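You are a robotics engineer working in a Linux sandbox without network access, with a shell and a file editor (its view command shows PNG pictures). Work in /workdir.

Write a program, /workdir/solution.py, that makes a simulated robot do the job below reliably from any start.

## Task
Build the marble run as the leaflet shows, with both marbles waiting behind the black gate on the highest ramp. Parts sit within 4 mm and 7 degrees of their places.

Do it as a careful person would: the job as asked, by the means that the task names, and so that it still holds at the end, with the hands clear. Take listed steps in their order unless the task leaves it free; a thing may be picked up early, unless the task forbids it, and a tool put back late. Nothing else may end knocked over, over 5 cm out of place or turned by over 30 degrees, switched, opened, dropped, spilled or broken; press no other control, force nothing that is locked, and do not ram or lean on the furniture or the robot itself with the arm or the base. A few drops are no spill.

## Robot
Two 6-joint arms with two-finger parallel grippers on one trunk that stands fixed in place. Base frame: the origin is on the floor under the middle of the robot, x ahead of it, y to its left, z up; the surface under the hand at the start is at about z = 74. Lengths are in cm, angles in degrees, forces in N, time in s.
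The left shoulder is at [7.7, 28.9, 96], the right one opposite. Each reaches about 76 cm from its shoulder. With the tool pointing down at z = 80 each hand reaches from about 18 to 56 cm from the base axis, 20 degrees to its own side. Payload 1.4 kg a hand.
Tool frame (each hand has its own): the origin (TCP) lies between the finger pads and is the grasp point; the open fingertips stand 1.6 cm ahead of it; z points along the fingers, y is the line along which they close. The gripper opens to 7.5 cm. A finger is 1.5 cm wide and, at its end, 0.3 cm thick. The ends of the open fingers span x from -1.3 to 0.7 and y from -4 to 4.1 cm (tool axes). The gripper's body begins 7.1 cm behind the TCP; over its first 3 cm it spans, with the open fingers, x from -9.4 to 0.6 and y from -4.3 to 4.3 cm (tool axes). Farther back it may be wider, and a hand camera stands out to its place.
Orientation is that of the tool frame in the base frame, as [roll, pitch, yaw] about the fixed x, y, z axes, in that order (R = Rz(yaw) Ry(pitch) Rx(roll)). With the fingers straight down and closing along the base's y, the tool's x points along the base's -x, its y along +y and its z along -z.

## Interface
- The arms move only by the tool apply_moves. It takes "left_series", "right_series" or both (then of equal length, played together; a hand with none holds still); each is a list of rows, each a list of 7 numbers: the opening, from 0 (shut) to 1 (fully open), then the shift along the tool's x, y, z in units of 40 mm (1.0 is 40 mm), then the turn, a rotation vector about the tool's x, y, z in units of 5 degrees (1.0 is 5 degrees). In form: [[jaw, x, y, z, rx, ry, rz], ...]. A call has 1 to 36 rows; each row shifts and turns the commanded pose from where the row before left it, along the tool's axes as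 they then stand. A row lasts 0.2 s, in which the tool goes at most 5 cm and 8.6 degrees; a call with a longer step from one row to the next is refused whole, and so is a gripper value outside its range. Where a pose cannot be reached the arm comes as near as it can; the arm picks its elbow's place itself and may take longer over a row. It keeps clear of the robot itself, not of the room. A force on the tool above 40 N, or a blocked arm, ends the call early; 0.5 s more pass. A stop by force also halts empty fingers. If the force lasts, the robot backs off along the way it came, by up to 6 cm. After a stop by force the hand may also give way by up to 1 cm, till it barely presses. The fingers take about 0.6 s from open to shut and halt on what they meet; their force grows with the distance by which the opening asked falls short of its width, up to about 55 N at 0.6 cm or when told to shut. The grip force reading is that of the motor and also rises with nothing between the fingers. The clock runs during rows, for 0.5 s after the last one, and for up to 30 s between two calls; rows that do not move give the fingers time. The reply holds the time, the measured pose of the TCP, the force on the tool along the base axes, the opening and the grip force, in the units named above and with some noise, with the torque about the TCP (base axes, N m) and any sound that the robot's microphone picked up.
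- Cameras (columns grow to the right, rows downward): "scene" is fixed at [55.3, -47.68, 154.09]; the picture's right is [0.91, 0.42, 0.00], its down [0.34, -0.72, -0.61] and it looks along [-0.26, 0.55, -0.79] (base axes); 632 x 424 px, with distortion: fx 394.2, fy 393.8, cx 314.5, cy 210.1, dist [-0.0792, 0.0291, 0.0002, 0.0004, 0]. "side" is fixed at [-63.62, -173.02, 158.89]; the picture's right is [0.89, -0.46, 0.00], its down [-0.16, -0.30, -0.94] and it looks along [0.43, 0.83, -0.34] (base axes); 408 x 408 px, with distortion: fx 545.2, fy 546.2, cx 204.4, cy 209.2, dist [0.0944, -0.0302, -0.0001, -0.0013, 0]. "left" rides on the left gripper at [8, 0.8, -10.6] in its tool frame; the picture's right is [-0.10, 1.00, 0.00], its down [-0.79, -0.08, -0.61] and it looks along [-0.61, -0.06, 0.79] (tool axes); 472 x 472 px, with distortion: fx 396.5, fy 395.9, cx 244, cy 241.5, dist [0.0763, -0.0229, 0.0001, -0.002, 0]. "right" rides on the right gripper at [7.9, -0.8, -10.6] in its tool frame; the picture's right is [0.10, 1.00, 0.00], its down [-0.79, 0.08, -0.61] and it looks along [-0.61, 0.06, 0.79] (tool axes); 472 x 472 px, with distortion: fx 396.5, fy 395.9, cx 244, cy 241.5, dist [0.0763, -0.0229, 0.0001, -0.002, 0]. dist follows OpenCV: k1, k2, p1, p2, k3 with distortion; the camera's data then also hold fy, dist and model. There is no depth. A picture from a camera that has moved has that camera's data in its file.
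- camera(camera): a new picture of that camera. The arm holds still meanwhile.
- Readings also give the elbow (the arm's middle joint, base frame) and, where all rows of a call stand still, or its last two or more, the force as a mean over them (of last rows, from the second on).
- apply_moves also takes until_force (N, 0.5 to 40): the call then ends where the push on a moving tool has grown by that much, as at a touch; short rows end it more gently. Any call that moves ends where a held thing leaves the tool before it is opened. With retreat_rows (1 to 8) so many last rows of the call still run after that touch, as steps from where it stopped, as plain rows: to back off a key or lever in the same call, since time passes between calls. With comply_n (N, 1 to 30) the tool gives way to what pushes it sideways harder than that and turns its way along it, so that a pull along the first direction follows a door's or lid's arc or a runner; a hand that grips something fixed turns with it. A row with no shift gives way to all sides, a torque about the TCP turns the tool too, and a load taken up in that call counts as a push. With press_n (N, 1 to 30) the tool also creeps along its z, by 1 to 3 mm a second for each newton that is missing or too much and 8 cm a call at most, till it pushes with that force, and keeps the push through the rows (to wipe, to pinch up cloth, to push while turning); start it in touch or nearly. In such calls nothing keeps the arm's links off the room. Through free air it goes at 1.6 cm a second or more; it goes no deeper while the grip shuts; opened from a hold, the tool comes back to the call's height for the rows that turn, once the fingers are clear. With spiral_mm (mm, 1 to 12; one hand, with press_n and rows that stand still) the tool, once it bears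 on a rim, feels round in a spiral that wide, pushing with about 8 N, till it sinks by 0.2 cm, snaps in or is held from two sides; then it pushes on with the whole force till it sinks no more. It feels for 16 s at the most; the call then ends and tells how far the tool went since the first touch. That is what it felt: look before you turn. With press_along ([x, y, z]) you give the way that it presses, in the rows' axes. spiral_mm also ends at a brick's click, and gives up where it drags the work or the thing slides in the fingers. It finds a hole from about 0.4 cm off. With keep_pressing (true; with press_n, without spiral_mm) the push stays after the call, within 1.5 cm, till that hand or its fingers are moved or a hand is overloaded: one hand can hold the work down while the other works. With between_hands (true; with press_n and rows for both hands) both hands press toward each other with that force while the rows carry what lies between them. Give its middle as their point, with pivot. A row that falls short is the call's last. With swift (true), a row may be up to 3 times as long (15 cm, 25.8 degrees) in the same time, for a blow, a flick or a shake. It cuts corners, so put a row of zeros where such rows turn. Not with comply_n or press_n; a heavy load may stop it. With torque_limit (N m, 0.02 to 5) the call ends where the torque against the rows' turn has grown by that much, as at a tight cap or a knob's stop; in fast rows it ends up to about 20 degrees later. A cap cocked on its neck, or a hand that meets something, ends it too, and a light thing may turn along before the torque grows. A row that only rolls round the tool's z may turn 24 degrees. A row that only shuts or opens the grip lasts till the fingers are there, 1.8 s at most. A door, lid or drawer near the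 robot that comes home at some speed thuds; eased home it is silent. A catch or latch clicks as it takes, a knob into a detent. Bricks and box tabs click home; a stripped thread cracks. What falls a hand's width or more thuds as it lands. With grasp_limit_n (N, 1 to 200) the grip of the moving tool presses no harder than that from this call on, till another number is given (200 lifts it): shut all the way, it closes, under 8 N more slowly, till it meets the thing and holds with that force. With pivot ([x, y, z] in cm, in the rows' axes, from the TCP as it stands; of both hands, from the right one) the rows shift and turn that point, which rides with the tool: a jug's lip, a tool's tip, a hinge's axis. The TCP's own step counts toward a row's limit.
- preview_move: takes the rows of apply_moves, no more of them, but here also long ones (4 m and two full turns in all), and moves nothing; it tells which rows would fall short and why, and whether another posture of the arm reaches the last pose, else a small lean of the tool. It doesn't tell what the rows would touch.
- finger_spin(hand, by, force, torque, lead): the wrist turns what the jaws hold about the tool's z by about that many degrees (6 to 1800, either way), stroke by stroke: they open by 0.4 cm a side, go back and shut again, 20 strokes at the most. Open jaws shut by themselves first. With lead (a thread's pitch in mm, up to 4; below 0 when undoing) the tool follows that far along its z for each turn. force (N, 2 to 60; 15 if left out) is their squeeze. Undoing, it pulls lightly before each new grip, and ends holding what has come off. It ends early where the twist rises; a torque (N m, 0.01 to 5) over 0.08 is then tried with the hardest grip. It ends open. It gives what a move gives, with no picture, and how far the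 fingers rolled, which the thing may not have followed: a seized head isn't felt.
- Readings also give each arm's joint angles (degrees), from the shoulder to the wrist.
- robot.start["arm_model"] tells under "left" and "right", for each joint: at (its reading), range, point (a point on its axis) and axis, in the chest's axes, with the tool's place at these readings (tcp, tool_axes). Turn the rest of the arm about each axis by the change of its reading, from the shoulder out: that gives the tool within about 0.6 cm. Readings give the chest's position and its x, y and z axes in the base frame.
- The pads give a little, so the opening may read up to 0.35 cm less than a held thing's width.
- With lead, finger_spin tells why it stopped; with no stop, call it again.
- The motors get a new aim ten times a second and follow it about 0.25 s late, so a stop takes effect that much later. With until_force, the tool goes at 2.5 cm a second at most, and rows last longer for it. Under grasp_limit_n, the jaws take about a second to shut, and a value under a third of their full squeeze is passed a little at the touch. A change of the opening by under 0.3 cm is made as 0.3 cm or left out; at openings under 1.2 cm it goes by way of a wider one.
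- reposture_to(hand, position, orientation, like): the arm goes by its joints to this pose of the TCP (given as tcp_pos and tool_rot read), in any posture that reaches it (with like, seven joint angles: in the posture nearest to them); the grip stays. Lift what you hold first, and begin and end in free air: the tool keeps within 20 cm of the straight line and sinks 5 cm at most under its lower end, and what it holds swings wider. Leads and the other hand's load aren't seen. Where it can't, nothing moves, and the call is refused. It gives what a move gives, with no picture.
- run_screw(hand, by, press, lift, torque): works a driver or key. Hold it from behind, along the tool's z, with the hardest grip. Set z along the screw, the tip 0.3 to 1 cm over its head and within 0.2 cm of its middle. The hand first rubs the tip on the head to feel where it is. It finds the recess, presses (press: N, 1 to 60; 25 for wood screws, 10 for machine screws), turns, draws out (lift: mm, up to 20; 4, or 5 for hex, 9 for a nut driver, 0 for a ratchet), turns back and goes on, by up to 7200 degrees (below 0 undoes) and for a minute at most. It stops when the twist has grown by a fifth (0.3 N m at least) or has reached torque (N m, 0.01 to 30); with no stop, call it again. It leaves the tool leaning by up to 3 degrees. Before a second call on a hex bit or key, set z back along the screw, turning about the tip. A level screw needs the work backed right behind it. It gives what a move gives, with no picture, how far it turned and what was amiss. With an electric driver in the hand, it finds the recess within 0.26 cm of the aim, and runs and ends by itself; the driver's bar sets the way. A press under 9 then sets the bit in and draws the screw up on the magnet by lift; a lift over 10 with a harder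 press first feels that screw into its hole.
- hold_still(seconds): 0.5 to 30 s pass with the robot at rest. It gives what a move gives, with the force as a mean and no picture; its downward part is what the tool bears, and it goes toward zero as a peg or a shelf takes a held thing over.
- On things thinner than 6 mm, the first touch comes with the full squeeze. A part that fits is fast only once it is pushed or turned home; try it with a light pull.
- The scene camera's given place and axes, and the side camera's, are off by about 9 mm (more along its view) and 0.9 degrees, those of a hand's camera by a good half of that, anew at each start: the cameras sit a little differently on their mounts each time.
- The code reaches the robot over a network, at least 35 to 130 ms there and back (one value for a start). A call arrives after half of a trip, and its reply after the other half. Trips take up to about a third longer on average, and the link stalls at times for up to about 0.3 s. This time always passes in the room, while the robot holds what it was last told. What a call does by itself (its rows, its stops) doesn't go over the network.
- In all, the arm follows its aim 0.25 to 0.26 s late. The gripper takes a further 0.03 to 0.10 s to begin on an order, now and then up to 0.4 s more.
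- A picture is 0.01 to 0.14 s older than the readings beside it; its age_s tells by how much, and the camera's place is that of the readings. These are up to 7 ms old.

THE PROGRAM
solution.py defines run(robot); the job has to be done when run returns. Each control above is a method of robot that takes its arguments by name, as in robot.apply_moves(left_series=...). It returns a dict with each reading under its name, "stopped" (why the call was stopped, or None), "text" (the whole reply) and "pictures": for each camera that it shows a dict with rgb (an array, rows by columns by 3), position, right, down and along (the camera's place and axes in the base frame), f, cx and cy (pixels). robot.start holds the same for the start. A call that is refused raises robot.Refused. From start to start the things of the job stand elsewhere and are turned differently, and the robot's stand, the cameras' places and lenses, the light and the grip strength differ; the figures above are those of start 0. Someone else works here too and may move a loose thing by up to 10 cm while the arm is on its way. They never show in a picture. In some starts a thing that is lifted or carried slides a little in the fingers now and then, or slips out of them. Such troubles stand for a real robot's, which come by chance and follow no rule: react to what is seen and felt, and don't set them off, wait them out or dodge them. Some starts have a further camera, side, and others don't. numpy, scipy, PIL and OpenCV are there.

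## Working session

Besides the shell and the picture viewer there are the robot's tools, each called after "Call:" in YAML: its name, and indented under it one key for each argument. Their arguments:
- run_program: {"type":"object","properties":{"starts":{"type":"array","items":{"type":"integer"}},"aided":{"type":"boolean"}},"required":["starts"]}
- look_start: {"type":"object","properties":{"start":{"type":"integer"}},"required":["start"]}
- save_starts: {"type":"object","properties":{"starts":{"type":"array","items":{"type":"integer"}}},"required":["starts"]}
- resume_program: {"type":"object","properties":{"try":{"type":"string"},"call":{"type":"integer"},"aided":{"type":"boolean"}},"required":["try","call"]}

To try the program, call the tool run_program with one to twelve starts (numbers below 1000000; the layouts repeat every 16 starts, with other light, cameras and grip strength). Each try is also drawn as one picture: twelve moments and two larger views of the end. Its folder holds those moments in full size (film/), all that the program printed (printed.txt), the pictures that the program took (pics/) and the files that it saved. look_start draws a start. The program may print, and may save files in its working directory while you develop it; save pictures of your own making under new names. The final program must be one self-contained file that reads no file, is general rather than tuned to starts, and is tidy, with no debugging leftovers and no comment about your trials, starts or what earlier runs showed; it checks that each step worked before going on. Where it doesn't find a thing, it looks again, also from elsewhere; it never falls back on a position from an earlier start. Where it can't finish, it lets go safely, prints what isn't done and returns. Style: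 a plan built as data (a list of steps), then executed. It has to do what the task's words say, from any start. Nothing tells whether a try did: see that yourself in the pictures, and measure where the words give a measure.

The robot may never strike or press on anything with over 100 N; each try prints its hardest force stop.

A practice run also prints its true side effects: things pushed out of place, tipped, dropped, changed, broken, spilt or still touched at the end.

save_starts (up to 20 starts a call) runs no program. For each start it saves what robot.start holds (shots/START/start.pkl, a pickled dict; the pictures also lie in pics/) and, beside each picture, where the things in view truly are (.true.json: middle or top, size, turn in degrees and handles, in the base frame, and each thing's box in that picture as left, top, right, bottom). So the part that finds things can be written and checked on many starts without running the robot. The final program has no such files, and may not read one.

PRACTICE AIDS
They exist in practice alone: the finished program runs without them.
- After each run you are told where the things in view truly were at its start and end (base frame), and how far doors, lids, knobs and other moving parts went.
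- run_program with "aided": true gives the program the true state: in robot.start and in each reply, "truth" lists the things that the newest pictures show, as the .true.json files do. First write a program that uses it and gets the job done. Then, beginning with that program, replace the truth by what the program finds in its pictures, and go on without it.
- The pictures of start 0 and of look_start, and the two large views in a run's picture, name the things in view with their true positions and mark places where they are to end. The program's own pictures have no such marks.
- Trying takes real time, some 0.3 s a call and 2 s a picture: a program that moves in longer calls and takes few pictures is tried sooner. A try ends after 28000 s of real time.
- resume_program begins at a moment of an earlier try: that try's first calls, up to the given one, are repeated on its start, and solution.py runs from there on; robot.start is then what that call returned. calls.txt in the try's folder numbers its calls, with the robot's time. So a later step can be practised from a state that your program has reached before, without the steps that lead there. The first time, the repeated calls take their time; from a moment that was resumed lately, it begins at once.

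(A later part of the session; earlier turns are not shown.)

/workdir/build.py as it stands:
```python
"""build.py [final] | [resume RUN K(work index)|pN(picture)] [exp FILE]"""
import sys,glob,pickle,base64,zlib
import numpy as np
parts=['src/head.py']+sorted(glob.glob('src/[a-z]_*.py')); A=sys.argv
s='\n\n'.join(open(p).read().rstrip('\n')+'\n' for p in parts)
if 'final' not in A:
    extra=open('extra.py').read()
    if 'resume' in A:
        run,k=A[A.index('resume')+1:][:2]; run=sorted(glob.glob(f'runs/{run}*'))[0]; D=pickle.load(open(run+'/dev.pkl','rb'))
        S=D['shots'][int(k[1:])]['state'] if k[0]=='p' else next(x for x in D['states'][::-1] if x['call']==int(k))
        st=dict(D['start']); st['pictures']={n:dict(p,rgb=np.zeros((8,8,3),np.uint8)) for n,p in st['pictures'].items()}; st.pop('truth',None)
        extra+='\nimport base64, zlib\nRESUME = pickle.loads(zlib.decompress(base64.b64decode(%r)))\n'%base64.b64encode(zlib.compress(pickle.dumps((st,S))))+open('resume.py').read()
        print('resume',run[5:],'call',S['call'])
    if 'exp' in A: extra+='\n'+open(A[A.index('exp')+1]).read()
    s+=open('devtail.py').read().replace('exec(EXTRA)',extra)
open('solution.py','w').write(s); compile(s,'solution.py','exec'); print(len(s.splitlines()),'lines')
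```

```bash
cd /workdir && cat src/f_world.py
```

```text
# ---------------------------------------------------------------- what stands where

FIXTURES = {'base': (26, 64, -18, 18), 'post board': (24, 58, -46, -12),    # where to look for them
            'ramp board': (24, 58, 10, 46), 'leaflet': (48, 86, -25, 25)}
PARTS = {**{colour + ' post': 1 for colour in POSTS}, 'cup': 1, 'marble': 2, 'gate': 1, 'ramp': 4}
TABLE_AREA = (12, 76, -56, 56)
ROOM = block((-20, 84), (-56, 50), (0, 150))        # beyond this there may be walls
TOUR = [(x, y) for y in (-28, 28, 0, -44, 44) for x in (30, 46, 62)]
STAND = [block((-10, 15.5), (-44, 44), (80.5, 87.5)), block((-7, 1), (-4, 4), (81, 170))]
GUARDED = [(STAND[0], 1.9),         # how far the robot itself keeps its hands off its platform and shoulders
           *((Solid(np.r_[circle(7, 87, 8, (6, y)), circle(7, 98, 8, (6, y))]), 1.3) for y in (-30, 30))]
GOOD_MATCH = collections.defaultdict(lambda: 0.45, {'ramp': 0.56, 'leaflet': 0.25, 'base': 0.4,
                                                    'post board': 0.3, 'ramp board': 0.3})

EXPECTED = 0.75             # the share of a good match that will do for a thing where it should be

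Freedom = collections.namedtuple('Freedom', 'things frame spread')


class Thing:
    """A part or fixture; local is its pose on its carrier (an arm or the base) or in the room."""

    def __init__(self, name, kind, place):
        self.name, self.kind, self.local, self.carrier = name, kind, place, None
        self.doubt = 1.2            # how far off its pose may be, in cm

    @property
    def pose(self):
        return self.carrier.pose @ self.local if self.carrier else self.local

    @pose.setter
    def pose(self, place):
        self.local = inverse(self.carrier.pose) @ place if self.carrier else place

    @property
    def centre(self):
        return apply(self.pose, self.kind.middle)

    def pass_to(self, carrier):
        place, self.carrier = self.pose, carrier
        self.pose = place

    def sliding(self, reach, height=0.25, tilt=0.6):
        """The freedom to lie some cm elsewhere on the same surface."""
        yaw = min(np.degrees(reach / self.kind.radius) * 0.7, 12)
        height = min(height, 0.07 * self.kind.radius) if self.name == 'marble' else height
        return Freedom([self], pose(self.centre), (reach, reach, height, tilt, tilt, yaw))


class World:
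    """The robot's picture of the table, and the ways to bring it up to date."""

    def __init__(self, robot):
        self.robot, self.kinds = robot, make_kinds()
        self.arms = [Arm(robot, name) for name in ('right', 'left')]
        self.things, self.mirages, self.last_seen = [], [], {}
        self.woods = collections.defaultdict(lambda: [(1.26, 1.0, 0.64)])     # as each camera shows it

    def named(self, name):
        return [thing for thing in self.things if thing.name == name]

    def carried(self, carrier):
        return [thing for thing in self.things if thing.carrier is carrier]

    def other(self, arm):
        return self.arms[arm is self.arms[0]]

    def missing(self, name):
        return PARTS.get(name, 1) - len(self.named(name))

    # -- room to move

    def distances(self, points, radii, skip):
        """For each set of balls, the least distance to the table and the things on it."""
        out = (points[..., 2] - TABLE - radii).min(axis=1)
        low, high = points.min(axis=1), points.max(axis=1)
        for thing in self.things:
            if thing not in skip:
                place = thing.pose
                corners = apply(place, thing.kind.box.corners)
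                apart = np.maximum(low - corners.max(axis=0), corners.min(axis=0) - high).max(axis=1)
                near = apart < np.minimum(out, 6) + radii.max()
                if near.any():
                    gaps = thing.kind.distance(apply(inverse(place), points[near]), radii)
                    out[near] = np.minimum(out[near], gaps.min(axis=1) - max(thing.doubt - 0.5, 0))
        return np.minimum(out, 6)

    def clearance(self, arm, qs, opening, skip=(), load=(), partner=None):
        """The least distance from the arm, in each posture, to anything else.

        load are dots on what it carries; partner is the other arm's posture, if that counts.
        """
        balls, (dots, radii) = arm.balls(qs), hand_dots(opening)
        as_read = apply(arm.chain.tool(qs), dots)
        gaps = [solid.distance(as_read).min(axis=1) - guard for solid, guard in GUARDED]
        dots = apply(arm.tool(qs), np.r_[dots, np.reshape(load, (-1, 3))])
        radii = np.r_[radii, np.zeros(len(load))]
        skip = [*skip, *self.carried(arm)]
        gaps += [self.distances(dots, radii, skip), self.distances(balls, BALL_RADII, skip)]
        points = np.concatenate([dots[:, ::3], balls], axis=1)
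        radii = np.r_[radii[::3], BALL_RADII]
        gaps += [(solid.distance(points) - radii).min(axis=1) for solid in STAND]
        gaps += [(-ROOM.distance(points) - radii).min(axis=1)]
        if partner is not None:
            other = self.other(arm)
            local = apply(inverse(other.tool(partner)), points)
            gaps += [(solid.distance(local) - radii).min(axis=1)
                     for solid in hand_shape(other.width, False).solids]
            gaps += [(np.linalg.norm(points - ball, axis=2) - radii - radius).min(axis=1)
                     for ball, radius in zip(other.balls(partner), BALL_RADII)]
        return np.min(gaps, axis=0)

    def screened(self, eyes, point, skip):
        """For each camera place, how much of a point's surroundings other things hide from it."""
        spots = point + circle(1.5, 0, 4)
        hidden = np.zeros((len(spots), len(eyes)), bool)
        for thing in self.things:
            if thing not in skip and np.linalg.norm(thing.centre - point) < thing.kind.radius + 15:
                back = inverse(thing.pose)
                hidden |= [thing.kind.hider.hides(spot, apply(back, eyes)) for spot in apply(back, spots)]
        return hidden.mean(axis=0)

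    # -- pictures

    def look(self, arm=None):
        """A new picture from an arm's hand, or else from the scene camera."""
        name = arm.name if arm else 'scene'
        picture = Picture(self.robot.camera(camera=name)['pictures'][name], np.median(self.woods[arm], axis=0))
        picture.arm = arm
        if arm:
            picture.eye = arm.pose @ arm.mount
            picture.blank(hand_shape(arm.width, True).solids, arm.pose)
        picture.hiders = [(hand_shape(a.width, a is arm), a.pose) for a in self.arms]
        picture.hiders += [(a.shape(), np.eye(4)) for a in self.arms if a is not arm]
        if not arm:
            self.realign(picture)
        return picture

    def learn_colours(self, picture, base):
        """Note the colour in which a camera shows the base, which has the given pose."""
        spots = apply(base, list(itertools.product(range(-9, 10), range(-9, 10), [0])))
        rgb = picture.sample(picture.project(spots)[None], picture.raw)[0][picture.shows(spots)]
        colours = rgb[(rgb.sum(axis=1) > 150) & (rgb.max(axis=1) < 250)]
        colours = colours / colours[:, 1:2]
        colours = colours[np.abs(colours - WOOD).max(axis=1) < 0.22]
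        if len(colours) > 50:
            self.woods[picture.arm] += [np.median(colours, axis=0)] * 2
            picture.balance(np.median(self.woods[picture.arm], axis=0))

    def realign(self, picture):
        """Correct the scene camera's pose by the things whose poses are well known."""
        known = [thing for thing in self.things if thing.doubt < 0.5 and thing.name != 'ramp']
        if known:
            fit = self.refit(picture, Freedom(known, picture.eye, (0.9, 0.9, 1.3, 0.9, 0.9, 0.9)), tries=4000)
            picture.eye = known[0].pose @ inverse(fit.poses[known[0]]) @ picture.eye

    def hiders(self, picture, thing):
        """What may stand between the camera and a thing, with its pose to the camera."""
        eye, to_camera = picture.eye[:3, 3], inverse(picture.eye)
        ray = thing.centre - eye
        found = list(picture.hiders)
        for other in self.things:
            share = np.clip((other.centre - eye) @ ray / (ray @ ray), 0, 1)
            aside = np.linalg.norm(eye + share * ray - other.centre)
            if other is not thing and aside < other.kind.radius + thing.kind.radius:
                found.append((other.kind.hider, other.pose))
        return [(shape, to_camera @ place) for shape, place in found]

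    def refit(self, picture, *freedoms, tries=600):
        """Fit things to a picture within some freedoms; the result's poses are not yet taken over."""
        starts = {thing: thing.pose for freedom in freedoms for thing in freedom.things}
        to_camera = inverse(picture.eye)

        def poses(x):
            now = dict(starts)
            for (things, frame, _), six in zip(freedoms, x.reshape(-1, 6)):
                move = frame @ nudge(six) @ inverse(frame)
                now.update({thing: move @ now[thing] for thing in things})
            return now

        fit = Fit([(picture, thing.kind.shape, self.hiders(picture, thing)) for thing in starts],
                  lambda x: [to_camera @ place for place in poses(x).values()],
                  np.concatenate([freedom.spread for freedom in freedoms]), tries)
        fit.poses = poses(fit.x)
        return fit

    @staticmethod
    def enough(picture, name):
        """The match above which a thing counts as seen; the scene camera's edges are softer."""
        return GOOD_MATCH[name] * (1.0 if picture.arm else 0.6)

    def confirm(self, picture, thing, reach):
        """Bring a loose thing's pose up to date. None if the picture shows too little of it."""
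        before = thing.pose
        thing.pose = thing.kind.levelled(before)
        fit = self.refit(picture, thing.sliding(reach, *(() if picture.arm else (0.02, 0.02))))
        good = fit.match > self.enough(picture, thing.name)
        if fit.share < (0.25 if good else 0.5) or fit.count < 12:
            good = None
        thing.pose = fit.poses[thing] if good else before
        if good and picture.arm:
            thing.doubt = 0.3
        return good

    def register(self, picture, board):
        """Bring a board up to date, and shift what stands on it along."""
        group = [thing for thing in self.things if thing is board or self.under(thing) is board]
        fit = self.refit(picture, Freedom(group, pose(board.centre), (0.5, 0.5, 0.4, 0.8, 0.8, 1)))
        if fit.match > 0.45 and fit.count > 100:
            for thing in group:
                thing.pose = fit.poses[thing]
        return fit

    def at_home(self, picture, thing):
        """Whether a part is seen in the holder that it is near; its pose is then taken from there."""
        board, homes = HOMES.get(thing.name, ('', []))
        before = thing.pose
        for board, home, same in itertools.product(self.named(board), homes, thing.kind.same):
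            thing.pose = board.pose @ home @ same
            distance, angle = gap(thing.pose, before)
            if distance < 1.2 and angle < 15:
                fit = self.refit(picture, Freedom([thing], pose(thing.centre), (0.1, 0.1, 0.06, 1.5, 1.5, 1.5)))
                if fit.match > EXPECTED * GOOD_MATCH[thing.name] + 0.1 * (thing.name == 'ramp'):
                    thing.pose, thing.doubt = fit.poses[thing], 0.3
                    return True
        thing.pose = before
        return False

    def review(self, picture, things):
        """Check the loose ones of these things against a picture; forget parts that are gone."""
        for thing in things:
            if not thing.carrier and thing.name != 'base' and picture.shows(thing.centre):
                found = self.confirm(picture, thing, max(thing.doubt, 0.4))
                if found is False and thing.name in PARTS and not self.confirm(picture, thing, 1.5):
                    self.forget(thing)

    def forget(self, thing):
        self.things.remove(thing)
        if thing.doubt > 0.5:
            self.mirages.append(thing)
        else:
            self.last_seen[thing.name] = np.r_[thing.centre[:2], BOARD]

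    # -- finding things

    def ground(self, point):
        """The fixture under a point, if any, and the height of the surface there."""
        for thing in self.things:
            if thing.name in FIXTURES and thing.name != 'leaflet':
                local = apply(inverse(thing.pose), point) * (1, 1, 0) - 0.1 * EZ
                if thing.kind.solids[0].distance(local) < 0:
                    return thing, DECK if thing.name == 'base' else BOARD
        return None, TABLE

    def under(self, thing):
        """The fixture on which a loose part lies."""
        return self.ground(thing.centre)[0] if thing.name in PARTS and not thing.carrier else None

    def settle(self):
        """Lay the boards level again, with what is on them, and let nothing sink into its ground."""
        for board in (*self.named('post board'), *self.named('ramp board')):
            move = flat(*board.pose[:2, 3], BOARD, yaw_of(board.pose)) @ inverse(board.pose)
            for thing in [board, *(thing for thing in self.things if self.under(thing) is board)]:
                thing.pose = move @ thing.pose
        for thing in self.things:
            if thing.name in PARTS and not thing.carrier:
                lowest = apply(thing.pose, thing.kind.corners)[:, 2].min()
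                thing.pose = raised(thing.pose, max(self.ground(thing.centre)[1] - lowest, 0))

    def guesses(self, picture, name, rest):
        """The likeliest poses in a picture for a thing that lies in a certain way."""
        kind, eye = self.kinds[name], picture.eye[:3, 3]
        distance = (eye[2] - BOARD) / max(-picture.eye[2, 2], 0.5)
        shrink = max(1, round(picture.focal[0] / distance * kind.step / 1.1) / 2)
        if shrink not in picture.sweeps:
            picture.sweeps[shrink] = Sweep(picture, shrink)
        yaws, level = kind.yaws(rest), TABLE if name in FIXTURES else BOARD
        if name in FIXTURES and name != 'base':
            yaws = yaws[np.abs(wrap(yaws + 90)) < 40]
        found = picture.sweeps[shrink].best(kind.shape, raised(rest, level), yaws,
                                            FIXTURES.get(name, TABLE_AREA), kind.step, 14)
        for _, place in found:
            ray = apply(place, kind.middle) - eye
            for height in (DECK, BOARD, TABLE)[2 * (name in FIXTURES):]:
                moved = pose(ray * (height - level) / ray[2]) @ place
                if self.ground(apply(moved, kind.middle))[1] >= height:
                    break
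            yield moved

    def find_base(self, picture, rough):
        """The base's fit to a hand camera's picture whose own pose is only roughly known."""
        base, = self.named('base')
        place, spread = base.pose, rough * np.array([0.7, 0.7, 0.5, 1.2, 1.2, 1.2])
        best = self.refit(picture, Freedom([base], pose(place[:3, 3]), spread), tries=3000)
        if best.match < 0.6:
            for base.pose in itertools.islice(self.guesses(picture, 'base', base.kind.rests[0]), 6):
                fit = self.refit(picture, Freedom([base], pose(base.pose[:3, 3]), spread), tries=1500)
                best = max(best, fit, key=lambda fit: fit.score)
            base.pose = place
        return best if best.match > GOOD_MATCH['base'] and best.count > 120 else None

    def crowded(self, thing):
        """Whether a newly seen thing would take up the room of a known one."""
        for other in self.things:
            if (thing.name in PARTS) == (other.name in PARTS) or other.name == 'leaflet':
                for a, b in ((thing, other), (other, thing)):
                    dots = apply(inverse(a.pose) @ b.pose, np.r_[b.kind.dots, [b.kind.middle]])
                    body = a.kind.hull if a.name == b.name else a.kind
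                    if body.distance(dots).min() < -0.7 * max(a.doubt, b.doubt):
                        return True
        return any(thing.name == other.name and np.linalg.norm(thing.centre - other.centre) < 1.5
                   for other in self.mirages)

    def adopt(self, picture, name, places, expected=False):
        """Take the best-fitting of these poses for missing things of a kind."""
        found = []
        for place in places:
            thing = Thing(name, self.kinds[name], place)
            if picture.shows(thing.centre) and not self.crowded(thing):
                freedom = thing.sliding(max(0.6, thing.kind.step), *(() if picture.arm else (0.02, 0.02)))
                fit = self.refit(picture, freedom, tries=300)
                least = self.enough(picture, name) * (EXPECTED if expected and name != 'ramp' else 1)
                if fit.match > least and fit.share > 0.45 and fit.count > 20 and (expected or fit.breadth > 1):
                    thing.pose, thing.doubt = fit.poses[thing], 0.5 if picture.arm else 1.2
                    found.append(((fit.match - 0.12) * fit.share, thing))
        for _, thing in sorted(found, key=lambda item: -item[0]):
            if self.missing(name) and not self.crowded(thing):
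                self.things.append(thing)

    def hints(self, picture, name, fallen):
        """The few places in a picture that look most like a missing part."""
        rests, found = self.kinds[name].rests, []
        for rest in rests[1:] if fallen else rests[:1]:
            for place in self.guesses(picture, name, rest):
                thing = Thing(name, self.kinds[name], place)
                if not self.crowded(thing):
                    fit = self.refit(picture, thing.sliding(0.6, 0.02, 0.02), tries=300)
                    found.append(((fit.match - 0.12) * fit.share, thing.centre))
        places = []
        for score, place in sorted(found, key=lambda item: -item[0]):
            if score > 0.1 and all(np.linalg.norm(place - other) > 8 for other in places):
                places.append(place)
        return places[:2]

    def discover(self, picture, names, fallen=False):
        """Search a picture for missing things: at home on their boards, upright, or any way up."""
        for name in names:
            board, homes = HOMES.get(name, ('', []))
            for board in self.named(board) if self.missing(name) else ():
                self.adopt(picture, name, [board.pose @ home for home in homes], True)
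            rests = self.kinds[name].rests
            if self.missing(name):
                places = [place for rest in (rests if fallen else rests[:1])
                          for place in self.guesses(picture, name, rest)]
                self.adopt(picture, name, places)
```

```bash
cd /workdir && cat src/e_arm.py src/d_chain.py; cat tmp/t4.py tmp/t5.py
```

```text
# ---------------------------------------------------------------- one arm

class Trouble(Exception):
    """Something did not go as it should; the step is looked at afresh."""


SAG = np.array([0, 0.02, 0.11, 0.2, 1.1, 0])              # degrees for each N m of weight
FRICTION = np.array([[0.5, 0.44, 0.35, 0.88, 0.78, 0.82],   # degrees of aim that it swallows,
                     [0, 0.12, 0.17, 0.15, 0.2, 0]])       # and more for each N m
PULSE_GAIN = np.array([0.45, 0.9, 0.7, 0.55, 0.5, 0.5])
LEAST_STEP = np.array([0.25, 0.2, 0.25, 0.03, 0.03, 0.06])
NIMBLE = np.array([0.12, 0.12, 0.12, 0.6, 0.6, 1.5])        # how gladly a joint is used to trim
ERROR_SPREAD = np.array([[2.0] * 6,                             # joint offsets
                         [1e-3, 0.15, 0.2, 0.4, 0.8, 0.5],      # bending for each N m
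                         [1.2, 1.2, 0.7, 0.5, 0.5, 0.5],        # pose of the arm's foot
                         [0.2, 0.2, 0.2, 1.0, 1.0, 1.0]]).ravel()   # pose of the hand
BALL_RADII = np.array([5.0, 5.0, 6.0, 5.0, 4.5, 4.5, 5.0, 5.0, 4.5, 4.5])


class Arm:
    """An arm with soft, sticky joints whose readings are off by errors that can be calibrated.

    q is the joints' reading, aim what they were last told, and pose the tool's true pose.
    """

    def __init__(self, robot, name):
        start = robot.start
        self.robot, self.name = robot, name
        self.chain = Chain(start['arm_model'][name], start['chest position'])
        self.slack, self.stiction = np.ones((2, 2, 6))  # learnt factors on friction, down and up
        self.set_errors(np.zeros(len(ERROR_SPREAD)))
        self.read(start)
        self.mount = inverse(self.chain.tool(self.q)) @ Picture(start['pictures'][name]).eye
        self.opening, self.calibrated, self.grasp = self.width, False, None
        self.resync()

    def set_errors(self, errors):
        self.errors = errors
        self.offsets, self.bending, foot, hand = errors.reshape(4, 6)
        self.foot, self.hand = swung(np.eye(4), foot, self.chain.foot), nudge(hand)

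    def true_angles(self, q):
        q = q + self.offsets
        return q + self.bending * self.chain.torques(q)

    def tool(self, q):
        return self.foot @ self.chain.tool(self.true_angles(q)) @ self.hand

    @property
    def pose(self):
        return self.tool(self.q)

    def joints_for(self, tool):
        """Readings at which the tool truly has these poses, and their room to the limits."""
        angles, room = self.chain.solve(inverse(self.foot) @ tool @ inverse(self.hand))
        q = angles - self.offsets - self.bending * self.chain.torques(angles)
        return q, np.where(room > -6, self.chain.room(q), room)

    def centred(self, held):
        """A held part's pose in the hand, put straight between the pads."""
        return nudge(six_of(held @ self.grasp.tool) * (1, 0, 1, 0, 1, 0)) @ inverse(self.grasp.tool)

    def balls(self, q):
        """Centres of balls that cover the arm from the shoulder to the hand."""
        points, pins, tool = self.chain.links(self.true_angles(q))
        shoulder, elbow, wrist, pivot = np.moveaxis(points, -2, 0)
        centres = [shoulder + (elbow - shoulder) * k for k in (0.4, 0.7, 1)]
        centres += [elbow + (wrist - elbow) * k for k in (0.25, 0.5, 0.75, 1)]
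        centres += [pivot, pivot - 5 * self.chain.hand * pins[..., 4, :], pivot + 5 * tool[..., :3, 2]]
        return apply(self.foot, np.stack(centres, axis=-2))

    def shape(self):
        """The arm's links as they hide things from a camera."""
        shape, balls = Shape(), np.r_[[self.chain.foot - 8 * EZ], self.balls(self.q)]
        corners = 3.8 * np.r_[np.eye(3), -np.eye(3), unit(list(itertools.product((-1, 1), repeat=3)))]
        shape.solids = [Solid(np.r_[balls[a] + corners, balls[b] + corners])
                        for a, b in ((0, 3), (3, 7), (7, 10), (8, 9))]
        return shape

    def calibrate(self, sights, base, doubt):
        """Fit the errors to sights of the base: (reading, its pose to the camera, covariance).

        The base may stand about doubt cm off the given pose; its fitted pose is returned.
        """
        qs, seens, covers = map(np.array, zip(*sights))
        whiten = inverse(np.linalg.cholesky(covers + np.diag([0.08] * 3 + [0.13] * 3) ** 2))
        centre = pose(base[:3, 3])

        def placed(z):
            return swung(base, doubt * np.r_[z[:2], 0, 0, 0, z[2]], base[:3, 3])

        def misses(z):
            self.set_errors(z[3:] * ERROR_SPREAD)
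            off = inverse(centre) @ self.tool(qs) @ self.mount @ seens @ inverse(placed(z)) @ centre
            return np.r_[(whiten @ six_of(off)[..., None]).ravel(), z]

        z = np.zeros(3 + len(ERROR_SPREAD))
        for _ in range(4):
            now = misses(z)
            slopes = np.array([misses(z + step) - now for step in 1e-3 * np.eye(len(z))]).T * 1e3
            z = z - np.linalg.lstsq(slopes, now, rcond=None)[0]
        self.misfit = np.linalg.norm(misses(z)[:-len(z)].reshape(-1, 6), axis=1)
        return placed(z)

    def read(self, reply):
        """Take in a reply; the tool's place refines the coarser joint readings."""
        q = np.array(reply[self.name + '_joint angles'])[JOINTS]
        place = self.chain.tool(q)[:3, 3]
        slopes = self.chain.slopes(q, place)[:3]
        off = np.array(reply[self.name + '_tcp_pos']) - place
        self.q = q + slopes.T @ np.linalg.solve(slopes @ slopes.T + 0.1 * np.eye(3), off)
        self.width = reply[self.name + '_grip_width']

    def resync(self):
        """Make the command known again, by telling the arm to be where it is."""
        self.aim = self.q.copy()
        tool = self.chain.tool(self.q)
        try:
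            self.read(self.robot.reposture_to(
                hand=self.name, position=tool[:3, 3].tolist(), like=np.insert(self.q, 2, 0).tolist(),
                orientation=Rotation.from_matrix(tool[:3, :3]).as_euler('xyz', degrees=True).tolist()))
        except self.robot.Refused:
            pass

    def send(self, aims, **options):
        """Play joint aims, one to a row."""
        path = [self.aim]
        for aim in np.clip(aims, self.chain.limits[0] + 0.2, self.chain.limits[1] - 0.2):
            distance, angle = gap(*self.chain.tool(np.array([path[-1], aim])))
            path += list(np.linspace(path[-1], aim, int(max(distance / 4.6, angle / 8)) + 2)[1:])
        tools = self.chain.tool(np.array(path))
        steps = six_of(inverse(tools[:-1]) @ tools[1:]) / (4, 4, 4, 5, 5, 5)
        rows = np.c_[np.full(len(steps), min(self.opening / 7.5, 1)), steps]
        for some in np.array_split(rows, math.ceil(len(rows) / 36)):
            reply = self.robot.apply_moves(**{self.name + '_series': some.tolist()}, **options)
            self.read(reply)
            if reply['stopped'] or 'out of reach' in reply['text']:
                self.resync()
                raise Trouble(f"the {self.name} arm was stopped: {reply['stopped'] or 'out of reach'}")
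        self.aim = path[-1]

    def lengths(self, path):
        """How long each step of a joint path is, in cm or the like."""
        tools = self.chain.tool(path)
        steps = six_of(inverse(tools[:-1]) @ tools[1:])
        return np.max([np.linalg.norm(steps[:, :3], axis=1), np.linalg.norm(steps[:, 3:], axis=1) / 1.9,
                       np.abs(np.diff(path, axis=0)).max(axis=1) / 2], axis=0)

    def lead(self, q, way=0, factors=np.ones((2, 6))):
        """The aim that holds the joints at q, or just makes them move on up or down."""
        torques = self.chain.torques(q)
        friction = (FRICTION[0] + FRICTION[1] * np.abs(torques)) * np.where(way > 0, *factors[::-1])
        return q - SAG * torques + way * friction

    @staticmethod
    def learn(factors, way, short):
        """Correct the factors on friction by how far the joints fell short."""
        for j in np.flatnonzero(way):
            side = int(way[j] > 0)
            factors[side, j] = np.clip(factors[side, j] + np.clip(short[j], -0.2, 0.2), 0.4, 1.9)

    def follow(self, path, pace, free=True):
        """Go along a joint path at some cm a row, each joint led by the width of its friction."""
        times = np.r_[0, np.cumsum(self.lengths(path) / pace + 1e-6)]
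        ticks = np.linspace(0, times[-1], math.ceil(times[-1]) + 1)
        qs = np.array([np.interp(ticks, times, joint) for joint in path.T]).T
        qs = np.r_[qs[:1], qs[:1], qs, qs[-1:], qs[-1:]]
        qs = (qs[:-2] + 2 * qs[1:-1] + qs[2:]) / 4
        way, aims, moving = np.zeros(6), [], np.ptp(path, axis=0) > 0.12
        for before, q in zip(qs, qs[1:]):
            way = np.where(np.abs(q - before) > 0.004, np.sign(q - before), way)
            aims.append(self.lead(q, way, self.slack))
        self.send(np.where(moving, aims + aims[-1:] * 2 + [self.lead(path[-1])], self.aim))
        if free and np.abs(path[-1] - self.q).max() > 1.5:
            self.resync()
        elif free:
            way *= np.abs(path[-1] - path[0]) > 2
            self.learn(self.slack, way, 0.2 * (path[-1] - self.q) * way)

    def line(self, goal):
        """The joint path on which the tool goes straight to a pose."""
        now = self.pose
        step = six_of(inverse(now) @ goal)
        count = math.ceil(max(np.linalg.norm(step[:3]), np.linalg.norm(step[3:]) / 2)) + 2
        path, room = self.joints_for(np.array([now @ nudge(step * k) for k in np.linspace(0, 1, count)]))
        if room[1:].min() < min(0.5, room[0]):
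            raise Trouble(f'the {self.name} arm cannot reach that far')
        return np.r_[[self.q], path[1:]]

    def slide(self, goal, pace=0.8, free=True):
        self.follow(self.line(goal), pace, free)

    def pulse(self, step):
        """Move joints by fractions of a degree, with a short push beyond their friction."""
        way, before = np.sign(step), self.q
        push = self.lead(before, way, self.stiction) + step / PULSE_GAIN
        self.send(np.where(way, [self.lead(before), push, push, self.lead(before + step)], self.aim))
        self.learn(self.stiction, way, 0.4 * (before + step - self.q) * way / PULSE_GAIN)

    def miss(self, goal, point, sinking):
        """What is left to go for a point on the hand, and how the joints act on that.

        If the shoulder is yet to sink to the goal's height, it is what will be left then.
        """
        now = self.pose
        at = apply(now, point)
        left = np.r_[apply(goal, point) - at, turn_of(goal[:3, :3] @ now[:3, :3].T)]
        slopes = self.chain.slopes(self.true_angles(self.q), apply(inverse(self.foot), at))
        if sinking:
            across = np.eye(6) - np.outer(slopes[:, 1] / slopes[2, 1], np.eye(6)[2])
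            return across @ left, across @ slopes
        return left, slopes

    def trim(self, goal, point, near, straight, sinking=False):
        """One pulse that brings a point on the hand toward a goal. True if none is needed.

        near is the miss (cm) that is put up with along each axis, straight that in degrees.
        """
        scale = np.r_[np.ones(3) * near, [straight] * 3]
        left, slopes = self.miss(goal, point, sinking)
        left, slopes = left / scale, slopes / scale[:, None]
        if np.linalg.norm(left.reshape(2, 3), axis=1).max() < 1:
            return True
        for _ in range(2):
            step = np.linalg.solve(slopes.T @ slopes + np.diag(0.12 / NIMBLE ** 2), slopes.T @ left)
            slopes = slopes * (np.abs(step) > LEAST_STEP)
        step[np.abs(step) < LEAST_STEP] = 0
        if step.any():
            self.pulse(step / max(1, np.abs(step).max() / 1.5))
        return not step.any()

    def sink(self, point, drop):
        """Lower a point on the hand by the shoulder alone, so that no other joint jerks."""
        _, slopes = self.miss(self.pose, point, False)
        self.follow(np.array([self.q, self.q - np.eye(6)[1] * drop / slopes[2, 1]]), 0.15, free=False)

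    def relax(self):
        """Stop pushing on whatever the hand has met."""
        self.send([self.lead(self.q)] * 2)

    def grip(self, opening, force=200):
        self.opening = opening
        self.send([self.aim] * 3, grasp_limit_n=force)
# ---------------------------------------------------------------- kinematics

JOINTS = [0, 1, 3, 4, 5, 6]               # the six readings that belong to real joints
DOWN = np.diag([-1.0, 1.0, -1.0])


def about(axis, degrees):
    """Rotation matrices about one of the three axes."""
    angle = np.radians(degrees)
    i, j = (axis + 1) % 3, (axis + 2) % 3
    m = np.zeros(np.shape(angle) + (3, 3))
    m[..., axis, axis] = 1
    m[..., i, i] = m[..., j, j] = np.cos(angle)
    m[..., j, i] = np.sin(angle)
    m[..., i, j] = -np.sin(angle)
    return m


class Chain:
    """An arm's geometry: a turning foot, three parallel joints, and a wrist that swings and rolls."""

    def __init__(self, model, chest):
        point = np.array(model['point'])[JOINTS] + chest
        at = np.array(model['at'])[JOINTS]
        self.limits = np.array(model['range'])[JOINTS].T
        self.hand = model['axis'][0][2]
        self.foot = np.r_[point[0, :2], point[1, 2]]
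        heading = about(2, self.hand * at[0])
        upper, fore, wrist = np.diff(point[1:5], axis=0) @ heading
        down = about(1, at[1:4].sum())[:, 2]
        self.offset = (point[1] - point[0]) @ heading[:, 0]
        self.lengths = np.linalg.norm(upper), np.linalg.norm(fore), wrist @ down
        self.kink = math.degrees(math.atan2(fore[0], fore[2])) - at[1] - at[2]
        self.tip = np.zeros(3)
        bare = self.tool(at)
        self.tip = (model['tcp'] + np.asarray(chest) - bare[:3, 3]) @ bare[:3, :3]

    def links(self, q):
        """For joint angles: shoulder, elbow, wrist, hand pivot; the joints' axes; the tool's pose."""
        q = np.asarray(q, float)
        heading = about(2, self.hand * q[..., 0])
        pitches = np.cumsum(q[..., 1:4], axis=-1) + (0, self.kink, 0)
        points = [self.foot + self.offset * heading[..., 0]]
        for i, length in enumerate(self.lengths):
            frame = heading @ about(1, pitches[..., i])
            points.append(points[-1] + length * frame[..., 2])
        axes = frame @ about(0, self.hand * (q[..., 4] - 90)) @ about(2, self.hand * q[..., 5])
        tool = np.zeros(q.shape[:-1] + (4, 4))
        tool[..., :3, :3], tool[..., :3, 3], tool[..., 3, 3] = axes, points[-1] + axes @ self.tip, 1
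        pins = [self.hand * heading[..., 2], *[heading[..., 1]] * 3,
                self.hand * frame[..., 0], self.hand * axes[..., 2]]
        return np.stack(points, axis=-2), np.stack(pins, axis=-2), tool

    def tool(self, q):
        return self.links(q)[2]

    def slopes(self, q, point):
        """Shift (cm) and turn (degrees) of a point on the hand for one degree of each joint."""
        points, pins, _ = self.links(q)
        centres = np.r_[[self.foot], points, points[-1:]]
        return np.r_[np.radians(np.cross(pins, point - centres)).T, pins.T]

    def torques(self, q):
        """Roughly what the arm's own weight puts on each joint, in N m."""
        points, pins, tool = self.links(q)
        palm = tool[..., :3, 3] + tool[..., :3, :3] @ (-4, 0, -9)
        shoulder, elbow, wrist, pivot = np.moveaxis(points, -2, 0)
        masses = [(1, 1.0, (shoulder + elbow) / 2), (2, 1.0, (elbow + wrist) / 2),
                  (3, 0.8, pivot), (5, 0.7, palm)]
        out = np.zeros(np.shape(q))
        for joint, centre in enumerate([shoulder, elbow, wrist, pivot, pivot], 1):
            lever = sum(kg * (place - centre) for last, kg, place in masses if last >= joint)
            out[..., joint] = 0.0981 * (pins[..., joint, :] * np.cross(lever, -EZ)).sum(axis=-1)
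        return out

    def solve(self, tool):
        """Joint angles for tool poses, elbow up, and how many degrees they are from any limit."""
        upper, fore, wrist = self.lengths
        pivot = tool[..., :3, 3] - tool[..., :3, :3] @ self.tip - self.foot
        heading = np.degrees(np.arctan2(pivot[..., 1], pivot[..., 0]))
        m = about(2, -heading) @ tool[..., :3, :3]
        pitch = np.arctan2(m[..., 0, 2], m[..., 2, 2]) % (2 * np.pi)
        out = np.hypot(pivot[..., 0], pivot[..., 1]) - self.offset - wrist * np.sin(pitch)
        up = pivot[..., 2] - wrist * np.cos(pitch)
        stretch = (out ** 2 + up ** 2 - upper ** 2 - fore ** 2) / (2 * upper * fore)
        bend = np.arccos(np.clip(stretch, -1, 1))
        lean = np.arctan2(out, up) - np.arctan2(fore * np.sin(bend), upper + fore * np.cos(bend))
        lean, bend, pitch = np.degrees([lean, bend, pitch])
        elbow = bend - self.kink
        q = np.stack([self.hand * heading, lean, elbow, pitch - lean - elbow,
                      90 - self.hand * np.degrees(np.arcsin(np.clip(m[..., 1, 2], -1, 1))),
                      self.hand * np.degrees(np.arctan2(m[..., 1, 0], m[..., 1, 1]))], axis=-1)
        return q, self.room(q)

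    def room(self, q):
        """Degrees to the nearest limit: a joint's end, a straight elbow, or the hand over the foot."""
        room = np.minimum(q - self.limits[0], self.limits[1] - q).min(axis=-1)
        pitches = np.radians(np.cumsum(q[..., 1:4], axis=-1) + (0, self.kink, 0))
        out = self.offset + np.sin(pitches) @ self.lengths
        return np.min([room, (q[..., 2] + self.kink - 14) / 2, 2 * (out - 4)], axis=0)
import sys; sys.path.insert(0,'/workdir')
from dev import *
load('a_geom','b_vision','c_parts','d_chain','e_arm','f_world','g_plan','h_job')
class Fake:
    class Refused(Exception): pass
    def __init__(s,n): s.start=start(n)
    def reposture_to(s,**k): return s.start
NAMES={'marble run base':'base','marble run leaflet':'leaflet','catch cup':'cup','wooden ramp':'ramp','start gate':'gate','glass marble':'marble'}
def world(n):
    b=Builder(Fake(n)); w=b.world; T=truth(n)
    for m in range(n+16,100,16):
        if os.path.exists(f'/workdir/shots/{m}'): T+=[t for t in truth(m) if t['name'] not in [u['name'] for u in T]]
    for t in T:
        name=NAMES.get(t['name'],t['name']); k=w.kinds[name]
        rest=min(k.rests,key=lambda r:abs(tilt_of(r)-t['tilt'])) if name in PARTS else np.eye(4)
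        P=flat(0,0,0,t['yaw'])@rest; P[:3,3]+=np.array(t['centre'])-apply(P,k.middle); th=Thing(name,k,P); th.doubt=0.3; w.things.append(th)
    for a in w.arms: a.q=b.parks[a]; a.calibrated=True
    b.built['base']=w.named('base')[0]
    return b
if __name__=='__main__':
  for n in map(int,sys.argv[1:]):
    b=world(n); w=b.world; print('\nstart',n,b.lost(),end=': ')
    for step in PLAN:
        t0=time.time(); things=[t for t in w.named(step.part) if t not in b.built.values()]
        if not things: print('none',step.label,end=''); break
        seat=b.seat(step); thing,acts=b.planner.choose(sorted(things,key=lambda t:-abs(t.centre[1])),Site(seat, step.depth + 3, apply(seat, step.foot) + (step.depth + 0.3) * EZ)); thing=thing or things[0]
        print('!'*(b.planner.slack>0),end='')
        print(step.part[:3],"FAIL" if not acts else ">".join(f"{h.arm.name[0].upper()}{h.cost:.1f}" for v,h,_ in acts)+f"g{acts[-1][1].grasp.cost:.1f}w{acts[-1][1].grasp.width:.1f}",f"{time.time()-t0:.0f}s",end=" | ",flush=True)
        thing.pose=b.built[step.on].pose@step.seat; thing.pass_to(b.built['base']); b.built[step.label]=thing
import sys; sys.path.insert(0,'/workdir'); sys.path.insert(0,'/workdir/tmp')
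exec(open('/workdir/tmp/t4.py').read().split("if __name__")[0])
def why(b,arm,thing,site):
    w=b.world; place,rise,watch=site; rows=[]
    for away in (withdrawn,raised):
      for i,g in enumerate(thing.kind.grasps):
        tools=place@np.array([s@g.tool for s in thing.kind.same])
        qs,room=arm.joints_for(np.stack([tools,away(tools,3),away(tools,LOOK_BACK),raised(tools,rise/2),raised(tools,rise)],axis=1))
        for k in range(len(tools)):
            if room[k].min()>-3:
                gaps=w.clearance(arm,qs[k],g.opening,[thing])
                rows.append((min(gaps.min()-0.2,(room[k].min()-2.5)/3),away.__name__,i,g.width,tools[k][:3,2].round(2),room[k].round(1),gaps.round(1)))
    rows.sort(key=lambda r:-r[0])
    for r in rows[:4]: print('    ',arm.name,*r[1:])
n,label=int(sys.argv[1]),int(sys.argv[2])
b=world(n); w=b.world
for k,step in enumerate(PLAN):
    things=[t for t in w.named(step.part) if t not in b.built.values()]
    seat=b.seat(step); site=Site(seat, step.depth + 3, apply(seat, step.foot) + (step.depth + 0.3) * EZ)
    for thing in sorted(things,key=lambda t:-abs(t.centre[1])):
        if k==label: break
        if len(things)==1 or b.planner.route(thing,site): break
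    if k==label:
        print(step.label,thing.centre,'seat',seat[:3,3])
        for arm in w.arms:
            print('  take',len(b.planner.holds(arm,thing,thing.kind.grasps,Site(thing.pose,LIFT,thing.centre)))); why(b,arm,thing,Site(thing.pose,LIFT,thing.centre))
            print('  put',len(b.planner.holds(arm,thing,thing.kind.grasps,site))); why(b,arm,thing,site)
        break
    thing.pose=b.built[step.on].pose@step.seat; thing.pass_to(b.built['base']); b.built[step.label]=thing
```

```bash
cd /workdir && python3 build.py && cat devtail.py extra.py replay.py | head -230
```

```text
2558 lines


# ======================= dev wrapper (not in the final program)
import pickle, time, traceback
np.set_printoptions(precision=2, suppress=True, linewidth=200)
DEV = dict(fits=[], calls=0, pics=0, truth=[], log=[], t=0)
def note(*a):
    DEV['log'].append(f"[{DEV['calls']}c {DEV['pics']}p {time.process_time():.0f}s] " + ' '.join(str(x) for x in a))
class Spy:
    def __init__(s, robot): s._r = robot; s.start = robot.start; s.Refused = robot.Refused
    def __getattr__(s, n):
        f = getattr(s._r, n)
        def g(**k):
            r = f(**k); DEV['calls'] += 1; DEV['t'] = r.get('t', DEV['t'])
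            if n == 'camera': DEV['pics'] += 1; DEV['data'] = r['pictures'][k['camera']]
            else: DEV['reply'] = r
            if r.get('truth'): DEV['truth'] = r['truth']
            if n != 'preview_move' and (r.get('stopped') or 'out of reach' in r.get('text', '')): note('STOP', n, r.get('stopped'), r['text'].split('\nt:')[0][:300].replace('\n', ' | '))
            return r
        return g
def spy(cls, name, after=None, before=None):
    f = getattr(cls, name)
    def g(self, *a, **k):
        if before: before(self, *a, **k)
        r = f(self, *a, **k)
        if after: after(self, r, *a, **k)
        return r
    setattr(cls, name, g)
def _look(w, p, arm=None):
    p.n = DEV['pics']; DEV['world'] = w
    d = dict(DEV['data']); d['rgb'] = cv2.imencode('.png', np.asarray(d['rgb']), [cv2.IMWRITE_PNG_COMPRESSION, 1])[1]
    DEV.setdefault('shots', {})[p.n] = dict(data=d, arm=arm and arm.name, eye=p.eye, truth=DEV['truth'], call=DEV['calls'], fits=[], state=snapshot(DEV['builder']),
        arms=[dict(name=a.name, q=a.q, width=a.width, pose=a.pose, mount=a.mount, errors=a.errors) for a in w.arms],
        things=[(t.name, t.pose, t.carrier and t.carrier.name, t.doubt) for t in w.things])
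spy(World, 'look', _look)
def _refit(w, fit, p, *fr, **k):
    if hasattr(p, 'n'):
        DEV['shots'][p.n]['fits'].append(dict(names=[t.name for t in fit.poses], starts=[t.pose for t in fit.poses], poses=list(fit.poses.values()), known=[t in w.things for t in fit.poses],
            match=fit.match, count=fit.count, share=fit.share, x=fit.x, sd=np.sqrt(np.diag(fit.cover)), spread=fit.spread,
            px=np.concatenate([o.pixels for o in fit.outlines]).astype(np.float32), hits=np.concatenate(getattr(fit, 'hits', [[]])).astype(np.float16)))
spy(World, 'refit', _refit)
spy(Arm, 'calibrate', lambda a, r, s, b, d: note('calib', a.name, len(s), a.misfit, r[:2, 3], *( [a.errors] if len(s) >= 5 else [])))
spy(Builder, 'calibrate', lambda b, r, a: note('mount', b.last_fit.x, b.last_fit.match, b.last_fit.count))
spy(Arm, 'resync', None, lambda a: note('resync', a.name))
spy(World, 'forget', None, lambda w, t: note('forget', t.name, t.centre))
def snapshot(b):
    w = b.world; T = w.things
    ref = lambda c: None if c is None else c.name if c in w.arms else T.index(c)
    return dict(call=DEV['calls'], pic=DEV['pics'], checked=set(b.checked), woods={a and a.name: v for a, v in w.woods.items()}, built={k: T.index(t) for k, t in b.built.items() if t in T},
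        things=[dict({k: v for k, v in vars(t).items() if k != 'kind'}, carrier=ref(t.carrier)) for t in T],
        arms=[{k: (tuple(v) if k == 'grasp' and v else np.copy(v) if isinstance(v, np.ndarray) else v) for k, v in vars(a).items() if k not in ('robot', 'chain')} for a in w.arms])
def _snap(b, *a):
    DEV['builder'] = b; DEV.setdefault('states', []).append(snapshot(b))
spy(Builder, 'work', None, _snap)
spy(Builder, 'survey', None, _snap)
exec(EXTRA)
_run = run
def run(robot):
    try:
        _run(Spy(robot))
    except Exception:
        note(traceback.format_exc()); print(traceback.format_exc()[-700:])
    w = DEV.get('world'); _snap(DEV['builder']); DEV.setdefault('start', dict(robot.start))
    if w: DEV['end'] = [(t.name, t.pose, t.carrier and t.carrier.name, t.doubt) for t in w.things]
    note('end, robot time', DEV['t']); print(DEV['log'][-1])
    open('log.txt', 'w').write('\n'.join(DEV['log']) + '\n')
    pickle.dump({k: DEV.get(k) for k in ('shots', 'end', 'truth', 'states', 'start', 'sends', 'exp')}, open('dev.pkl', 'wb'))
def F(arm): return np.array(DEV['reply'][arm.name + '_wrist_force'])
def tr(name, near):
    T = [t for t in DEV['truth'] if name.split()[-1] in t['name'].split() and name.split()[0] in t['name'] and 'board' not in t['name'] and (name != 'marble' or 'glass' in t['name'])]
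    return min(T, key=lambda t: np.linalg.norm(near - t['centre']), default=None)
def rel(thing):
    b = tr('base', thing.centre); t = tr(thing.name, thing.centre)
    if not b or not t: return ''
    B = flat(*b['centre'][:2], DECK, b['yaw']); mine = apply(inverse(DEV['world'].named('base')[0].pose), thing.centre); true = apply(inverse(B), t['centre'])
    DEV['base'] = b
    return f"TRUE {true} yaw {wrap(t['yaw'] - b['yaw']):.0f} tilt {t['tilt']} err {mine - true} base {b['centre'][:2]}{b['yaw']:.0f}"
def lastfit(p, k=-1): f = DEV['shots'][p]['fits'][k]; return '%.2f/%d' % (f['match'], f['count'])
spy(Builder, 'work', None, lambda b, s: note('WORK', s.label))
spy(Planner, 'route', lambda p, r, t, *a: note('route', t.name, t.centre, r and [f"{v} {h.arm.name} {h.cost:.1f} {h.grasp.tool[:3, 3].round(1)} {h.grasp.tool[:3, 2].round(1)}" for v, h, o in r]))
def _keep(tag): return lambda b, f, *a: DEV.__setitem__(tag, f)
spy(Builder, 'sight_build', _keep('fb')); 
spy(Builder, 'sight_held', _keep('fh'))
def _sh(b, f, p, t, *a):
    if not DEV.get('placing'): note('  held by', p.arm.name, '%.2f/%d' % (f.match, f.count), f.x)
spy(Builder, 'sight_held', _sh)
def _ps(s, r, *a):
    DEV['placing'] = False; h, b = DEV['fh'], DEV['fb']
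    note('  . see h %.2f' % s.height, 'miss', s.arm.miss(s.goal(s.step.depth), s.foot, True)[0][[0, 1, 3, 4, 5]], 'held %.2f/%d' % (h.match, h.count), h.x[[0, 2, 4]], *(['build %.2f/%d' % (b.match, b.count), b.x[:3]] if b else ['NO BUILD']))
spy(Placing, 'sight', _ps, lambda s, *a: DEV.__setitem__('placing', True))
spy(Placing, 'line_up', lambda s, r, *a: note('  lined up h %.2f' % s.height, s.arm.miss(s.goal(s.step.depth), s.foot, True)[0][[0, 1, 3, 4, 5]], 'bias', s.bias, rel(s.thing)))
spy(Placing, 'press', lambda s, r, h: note('  pressed to %.2f: h %.2f' % (h, s.height), 'F', F(s.arm), 'slid', DEV['fh'].x[[0, 2, 4]], rel(s.thing)))
spy(Builder, 'sight_loose', lambda b, f, p, t: note('  loose', t.name, t.centre, lastfit(p.n), DEV['shots'][p.n]['fits'][-1]['x']))
spy(World, 'register', lambda w, f, p, t: note('  . board', '%.2f/%d' % (f.match, f.count), f.x))
spy(Arm, 'grip', lambda a, r, o, *f: note('  grip', a.name, o, a.width))
spy(Arm, 'follow', lambda a, r, p, *x, **k: np.abs(a.q - p[-1]).max() > 0.6 and note('  . follow', a.name, a.q - p[-1]))
def _p0(a, s): DEV['q0'] = a.q; DEV['k0'] = np.where(s > 0, *a.stiction[::-1])
spy(Arm, 'pulse', lambda a, r, s: note('  . pulse', s, '->', a.q - DEV['q0'], 'K', DEV['k0'][s != 0]), _p0)
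def _s0(a, aims, **k): DEV['s0'] = (a.name, a.q, a.aim, np.array(aims))
spy(Arm, 'send', lambda a, r, aims, **k: DEV.setdefault('sends', []).append((*DEV['s0'], a.q, F(a), DEV['calls'])), _s0)
_ti = Trouble.__init__
def _trouble(s, *a): _ti(s, *a); note('TROUBLE', *a)
Trouble.__init__ = _trouble

def _vd(b, r, p, s):
    F_ = DEV['shots'][p.n]['fits']; t = b.built[s.label]
    note('  CHECK', s.label, r[0], *['%.2f/%d/%.1f' % (f['match'], f['count'], f['share']) for f in F_[-3:]], '' if r[1] is None else six_of(inverse(t.pose) @ r[1]), rel(t))
spy(Builder, 'verdict', _vd)
spy(World, 'learn_colours', lambda w, r, p, b: note('  . wood', np.median(w.woods[p.arm], axis=0)))
from dev import *
load('a_geom','b_vision','c_parts','d_chain','e_arm','f_world','g_plan','h_job')
class Fake:
    class Refused(Exception): pass
    def __init__(s,start): s.start=start
    def reposture_to(s,**k): raise s.Refused
def dump(run): return pickle.load(open(sorted(glob.glob(f'/workdir/runs/{run}*'))[0]+'/dev.pkl','rb'))
def restore(b,S):
    w=b.world; w.things=[Thing(t['name'],w.kinds[t['name']],t['local']) for t in S['things']]
    for t,d in zip(w.things,S['things']):
        c=d['carrier']; vars(t).update(d); t.carrier=None if c is None else w.things[c] if isinstance(c,int) else w.arms[c=='left']
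    for a,d in zip(w.arms,S['arms']): vars(a).update(d); a.grasp=a.grasp and Grasp(*a.grasp)
    for k,v in S.get('woods',{}).items(): w.woods[k and w.arms[k=='left']]=v
    b.checked=set(S.get('checked',S['built']))
    b.built={k:w.things[i] for k,i in S['built'].items()}
def state(run,k=-1,pic=None):
    """builder at k-th work() (or at picture pic, with that picture)"""
    D=dump(run) if isinstance(run,str) else run; b=Builder(Fake(D['start']))
    if pic is None: restore(b,D['states'][k]); return b
    S=D['shots'][pic]; restore(b,S['state']); d=dict(S['data']); d['rgb']=cv2.imdecode(d['rgb'],1)
    b.world.robot.camera=lambda camera: {'pictures':{camera:d}}
    return b,b.world.look(S['arm'] and b.world.arms[S['arm']=='left'])
def nearest(w,arm,q,opening,load=(),skip=()):
    """what is closest, for one posture"""
    balls,(dots,radii)=arm.balls(q[None]),hand_dots(opening); dots=apply(arm.tool(q[None]),np.r_[dots,np.reshape(load,(-1,3))]); radii=np.r_[radii,np.zeros(len(load))]; out=[]
    for t in w.things:
        if t.carrier is not arm and t not in skip:
            o=[x for x in w.things if x is not t]; out+=[(round(w.distances(dots,radii,o)[0],1),t.name+' hand'),(round(w.distances(balls,BALL_RADII,o)[0],1),t.name+' arm')]
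    out.append((round(float((dots[0,:,2]-radii).min()-TABLE),1),'table'))
    out.append((round(min((s.distance(np.r_[dots[0],balls[0]])-np.r_[radii,BALL_RADII]-.5).min() for s in STAND),1),'stand'))
    return [(float(a),b) for a,b in sorted(out)[:3]], round(float(w.clearance(arm,q[None],opening,skip,load,w.other(arm).q)[0]),1)
def why(b,arm,thing,site,top=4):
    w=b.world; place,rise,watch=site; rows=[]
    for away in (withdrawn,raised):
      for i,g in enumerate(thing.kind.grasps):
        tools=place@np.array([s@g.tool for s in thing.kind.same])
        qs,room=arm.joints_for(np.stack([tools,away(tools,3),away(tools,LOOK_BACK),raised(tools,rise/2),raised(tools,rise)],axis=1))
        for k in range(len(tools)):
            if room[k].min()>-3:
                gaps=w.clearance(arm,qs[k],g.opening,[thing])
                rows.append((min(gaps.min()-0.2,(room[k].min()-2.5)/3),away.__name__,i,g.width,tools[k][:3,2].round(2),room[k].round(1),gaps.round(1),qs[k][gaps.argmin()],g.opening))
    rows.sort(key=lambda r:-r[0])
    for r in rows[:top]: print('    ',arm.name,*r[1:-2],nearest(w,arm,r[-2],r[-1],skip=[thing])[0][:2])
def site_of(b,step):
    seat=b.seat(step); return Site(seat, step.depth + 3, apply(seat, step.foot) + (step.depth + 0.3) * EZ)
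def at_call(D,call): return state(D,k=max(i for i,s in enumerate(D['states']) if s['call']==call))
```

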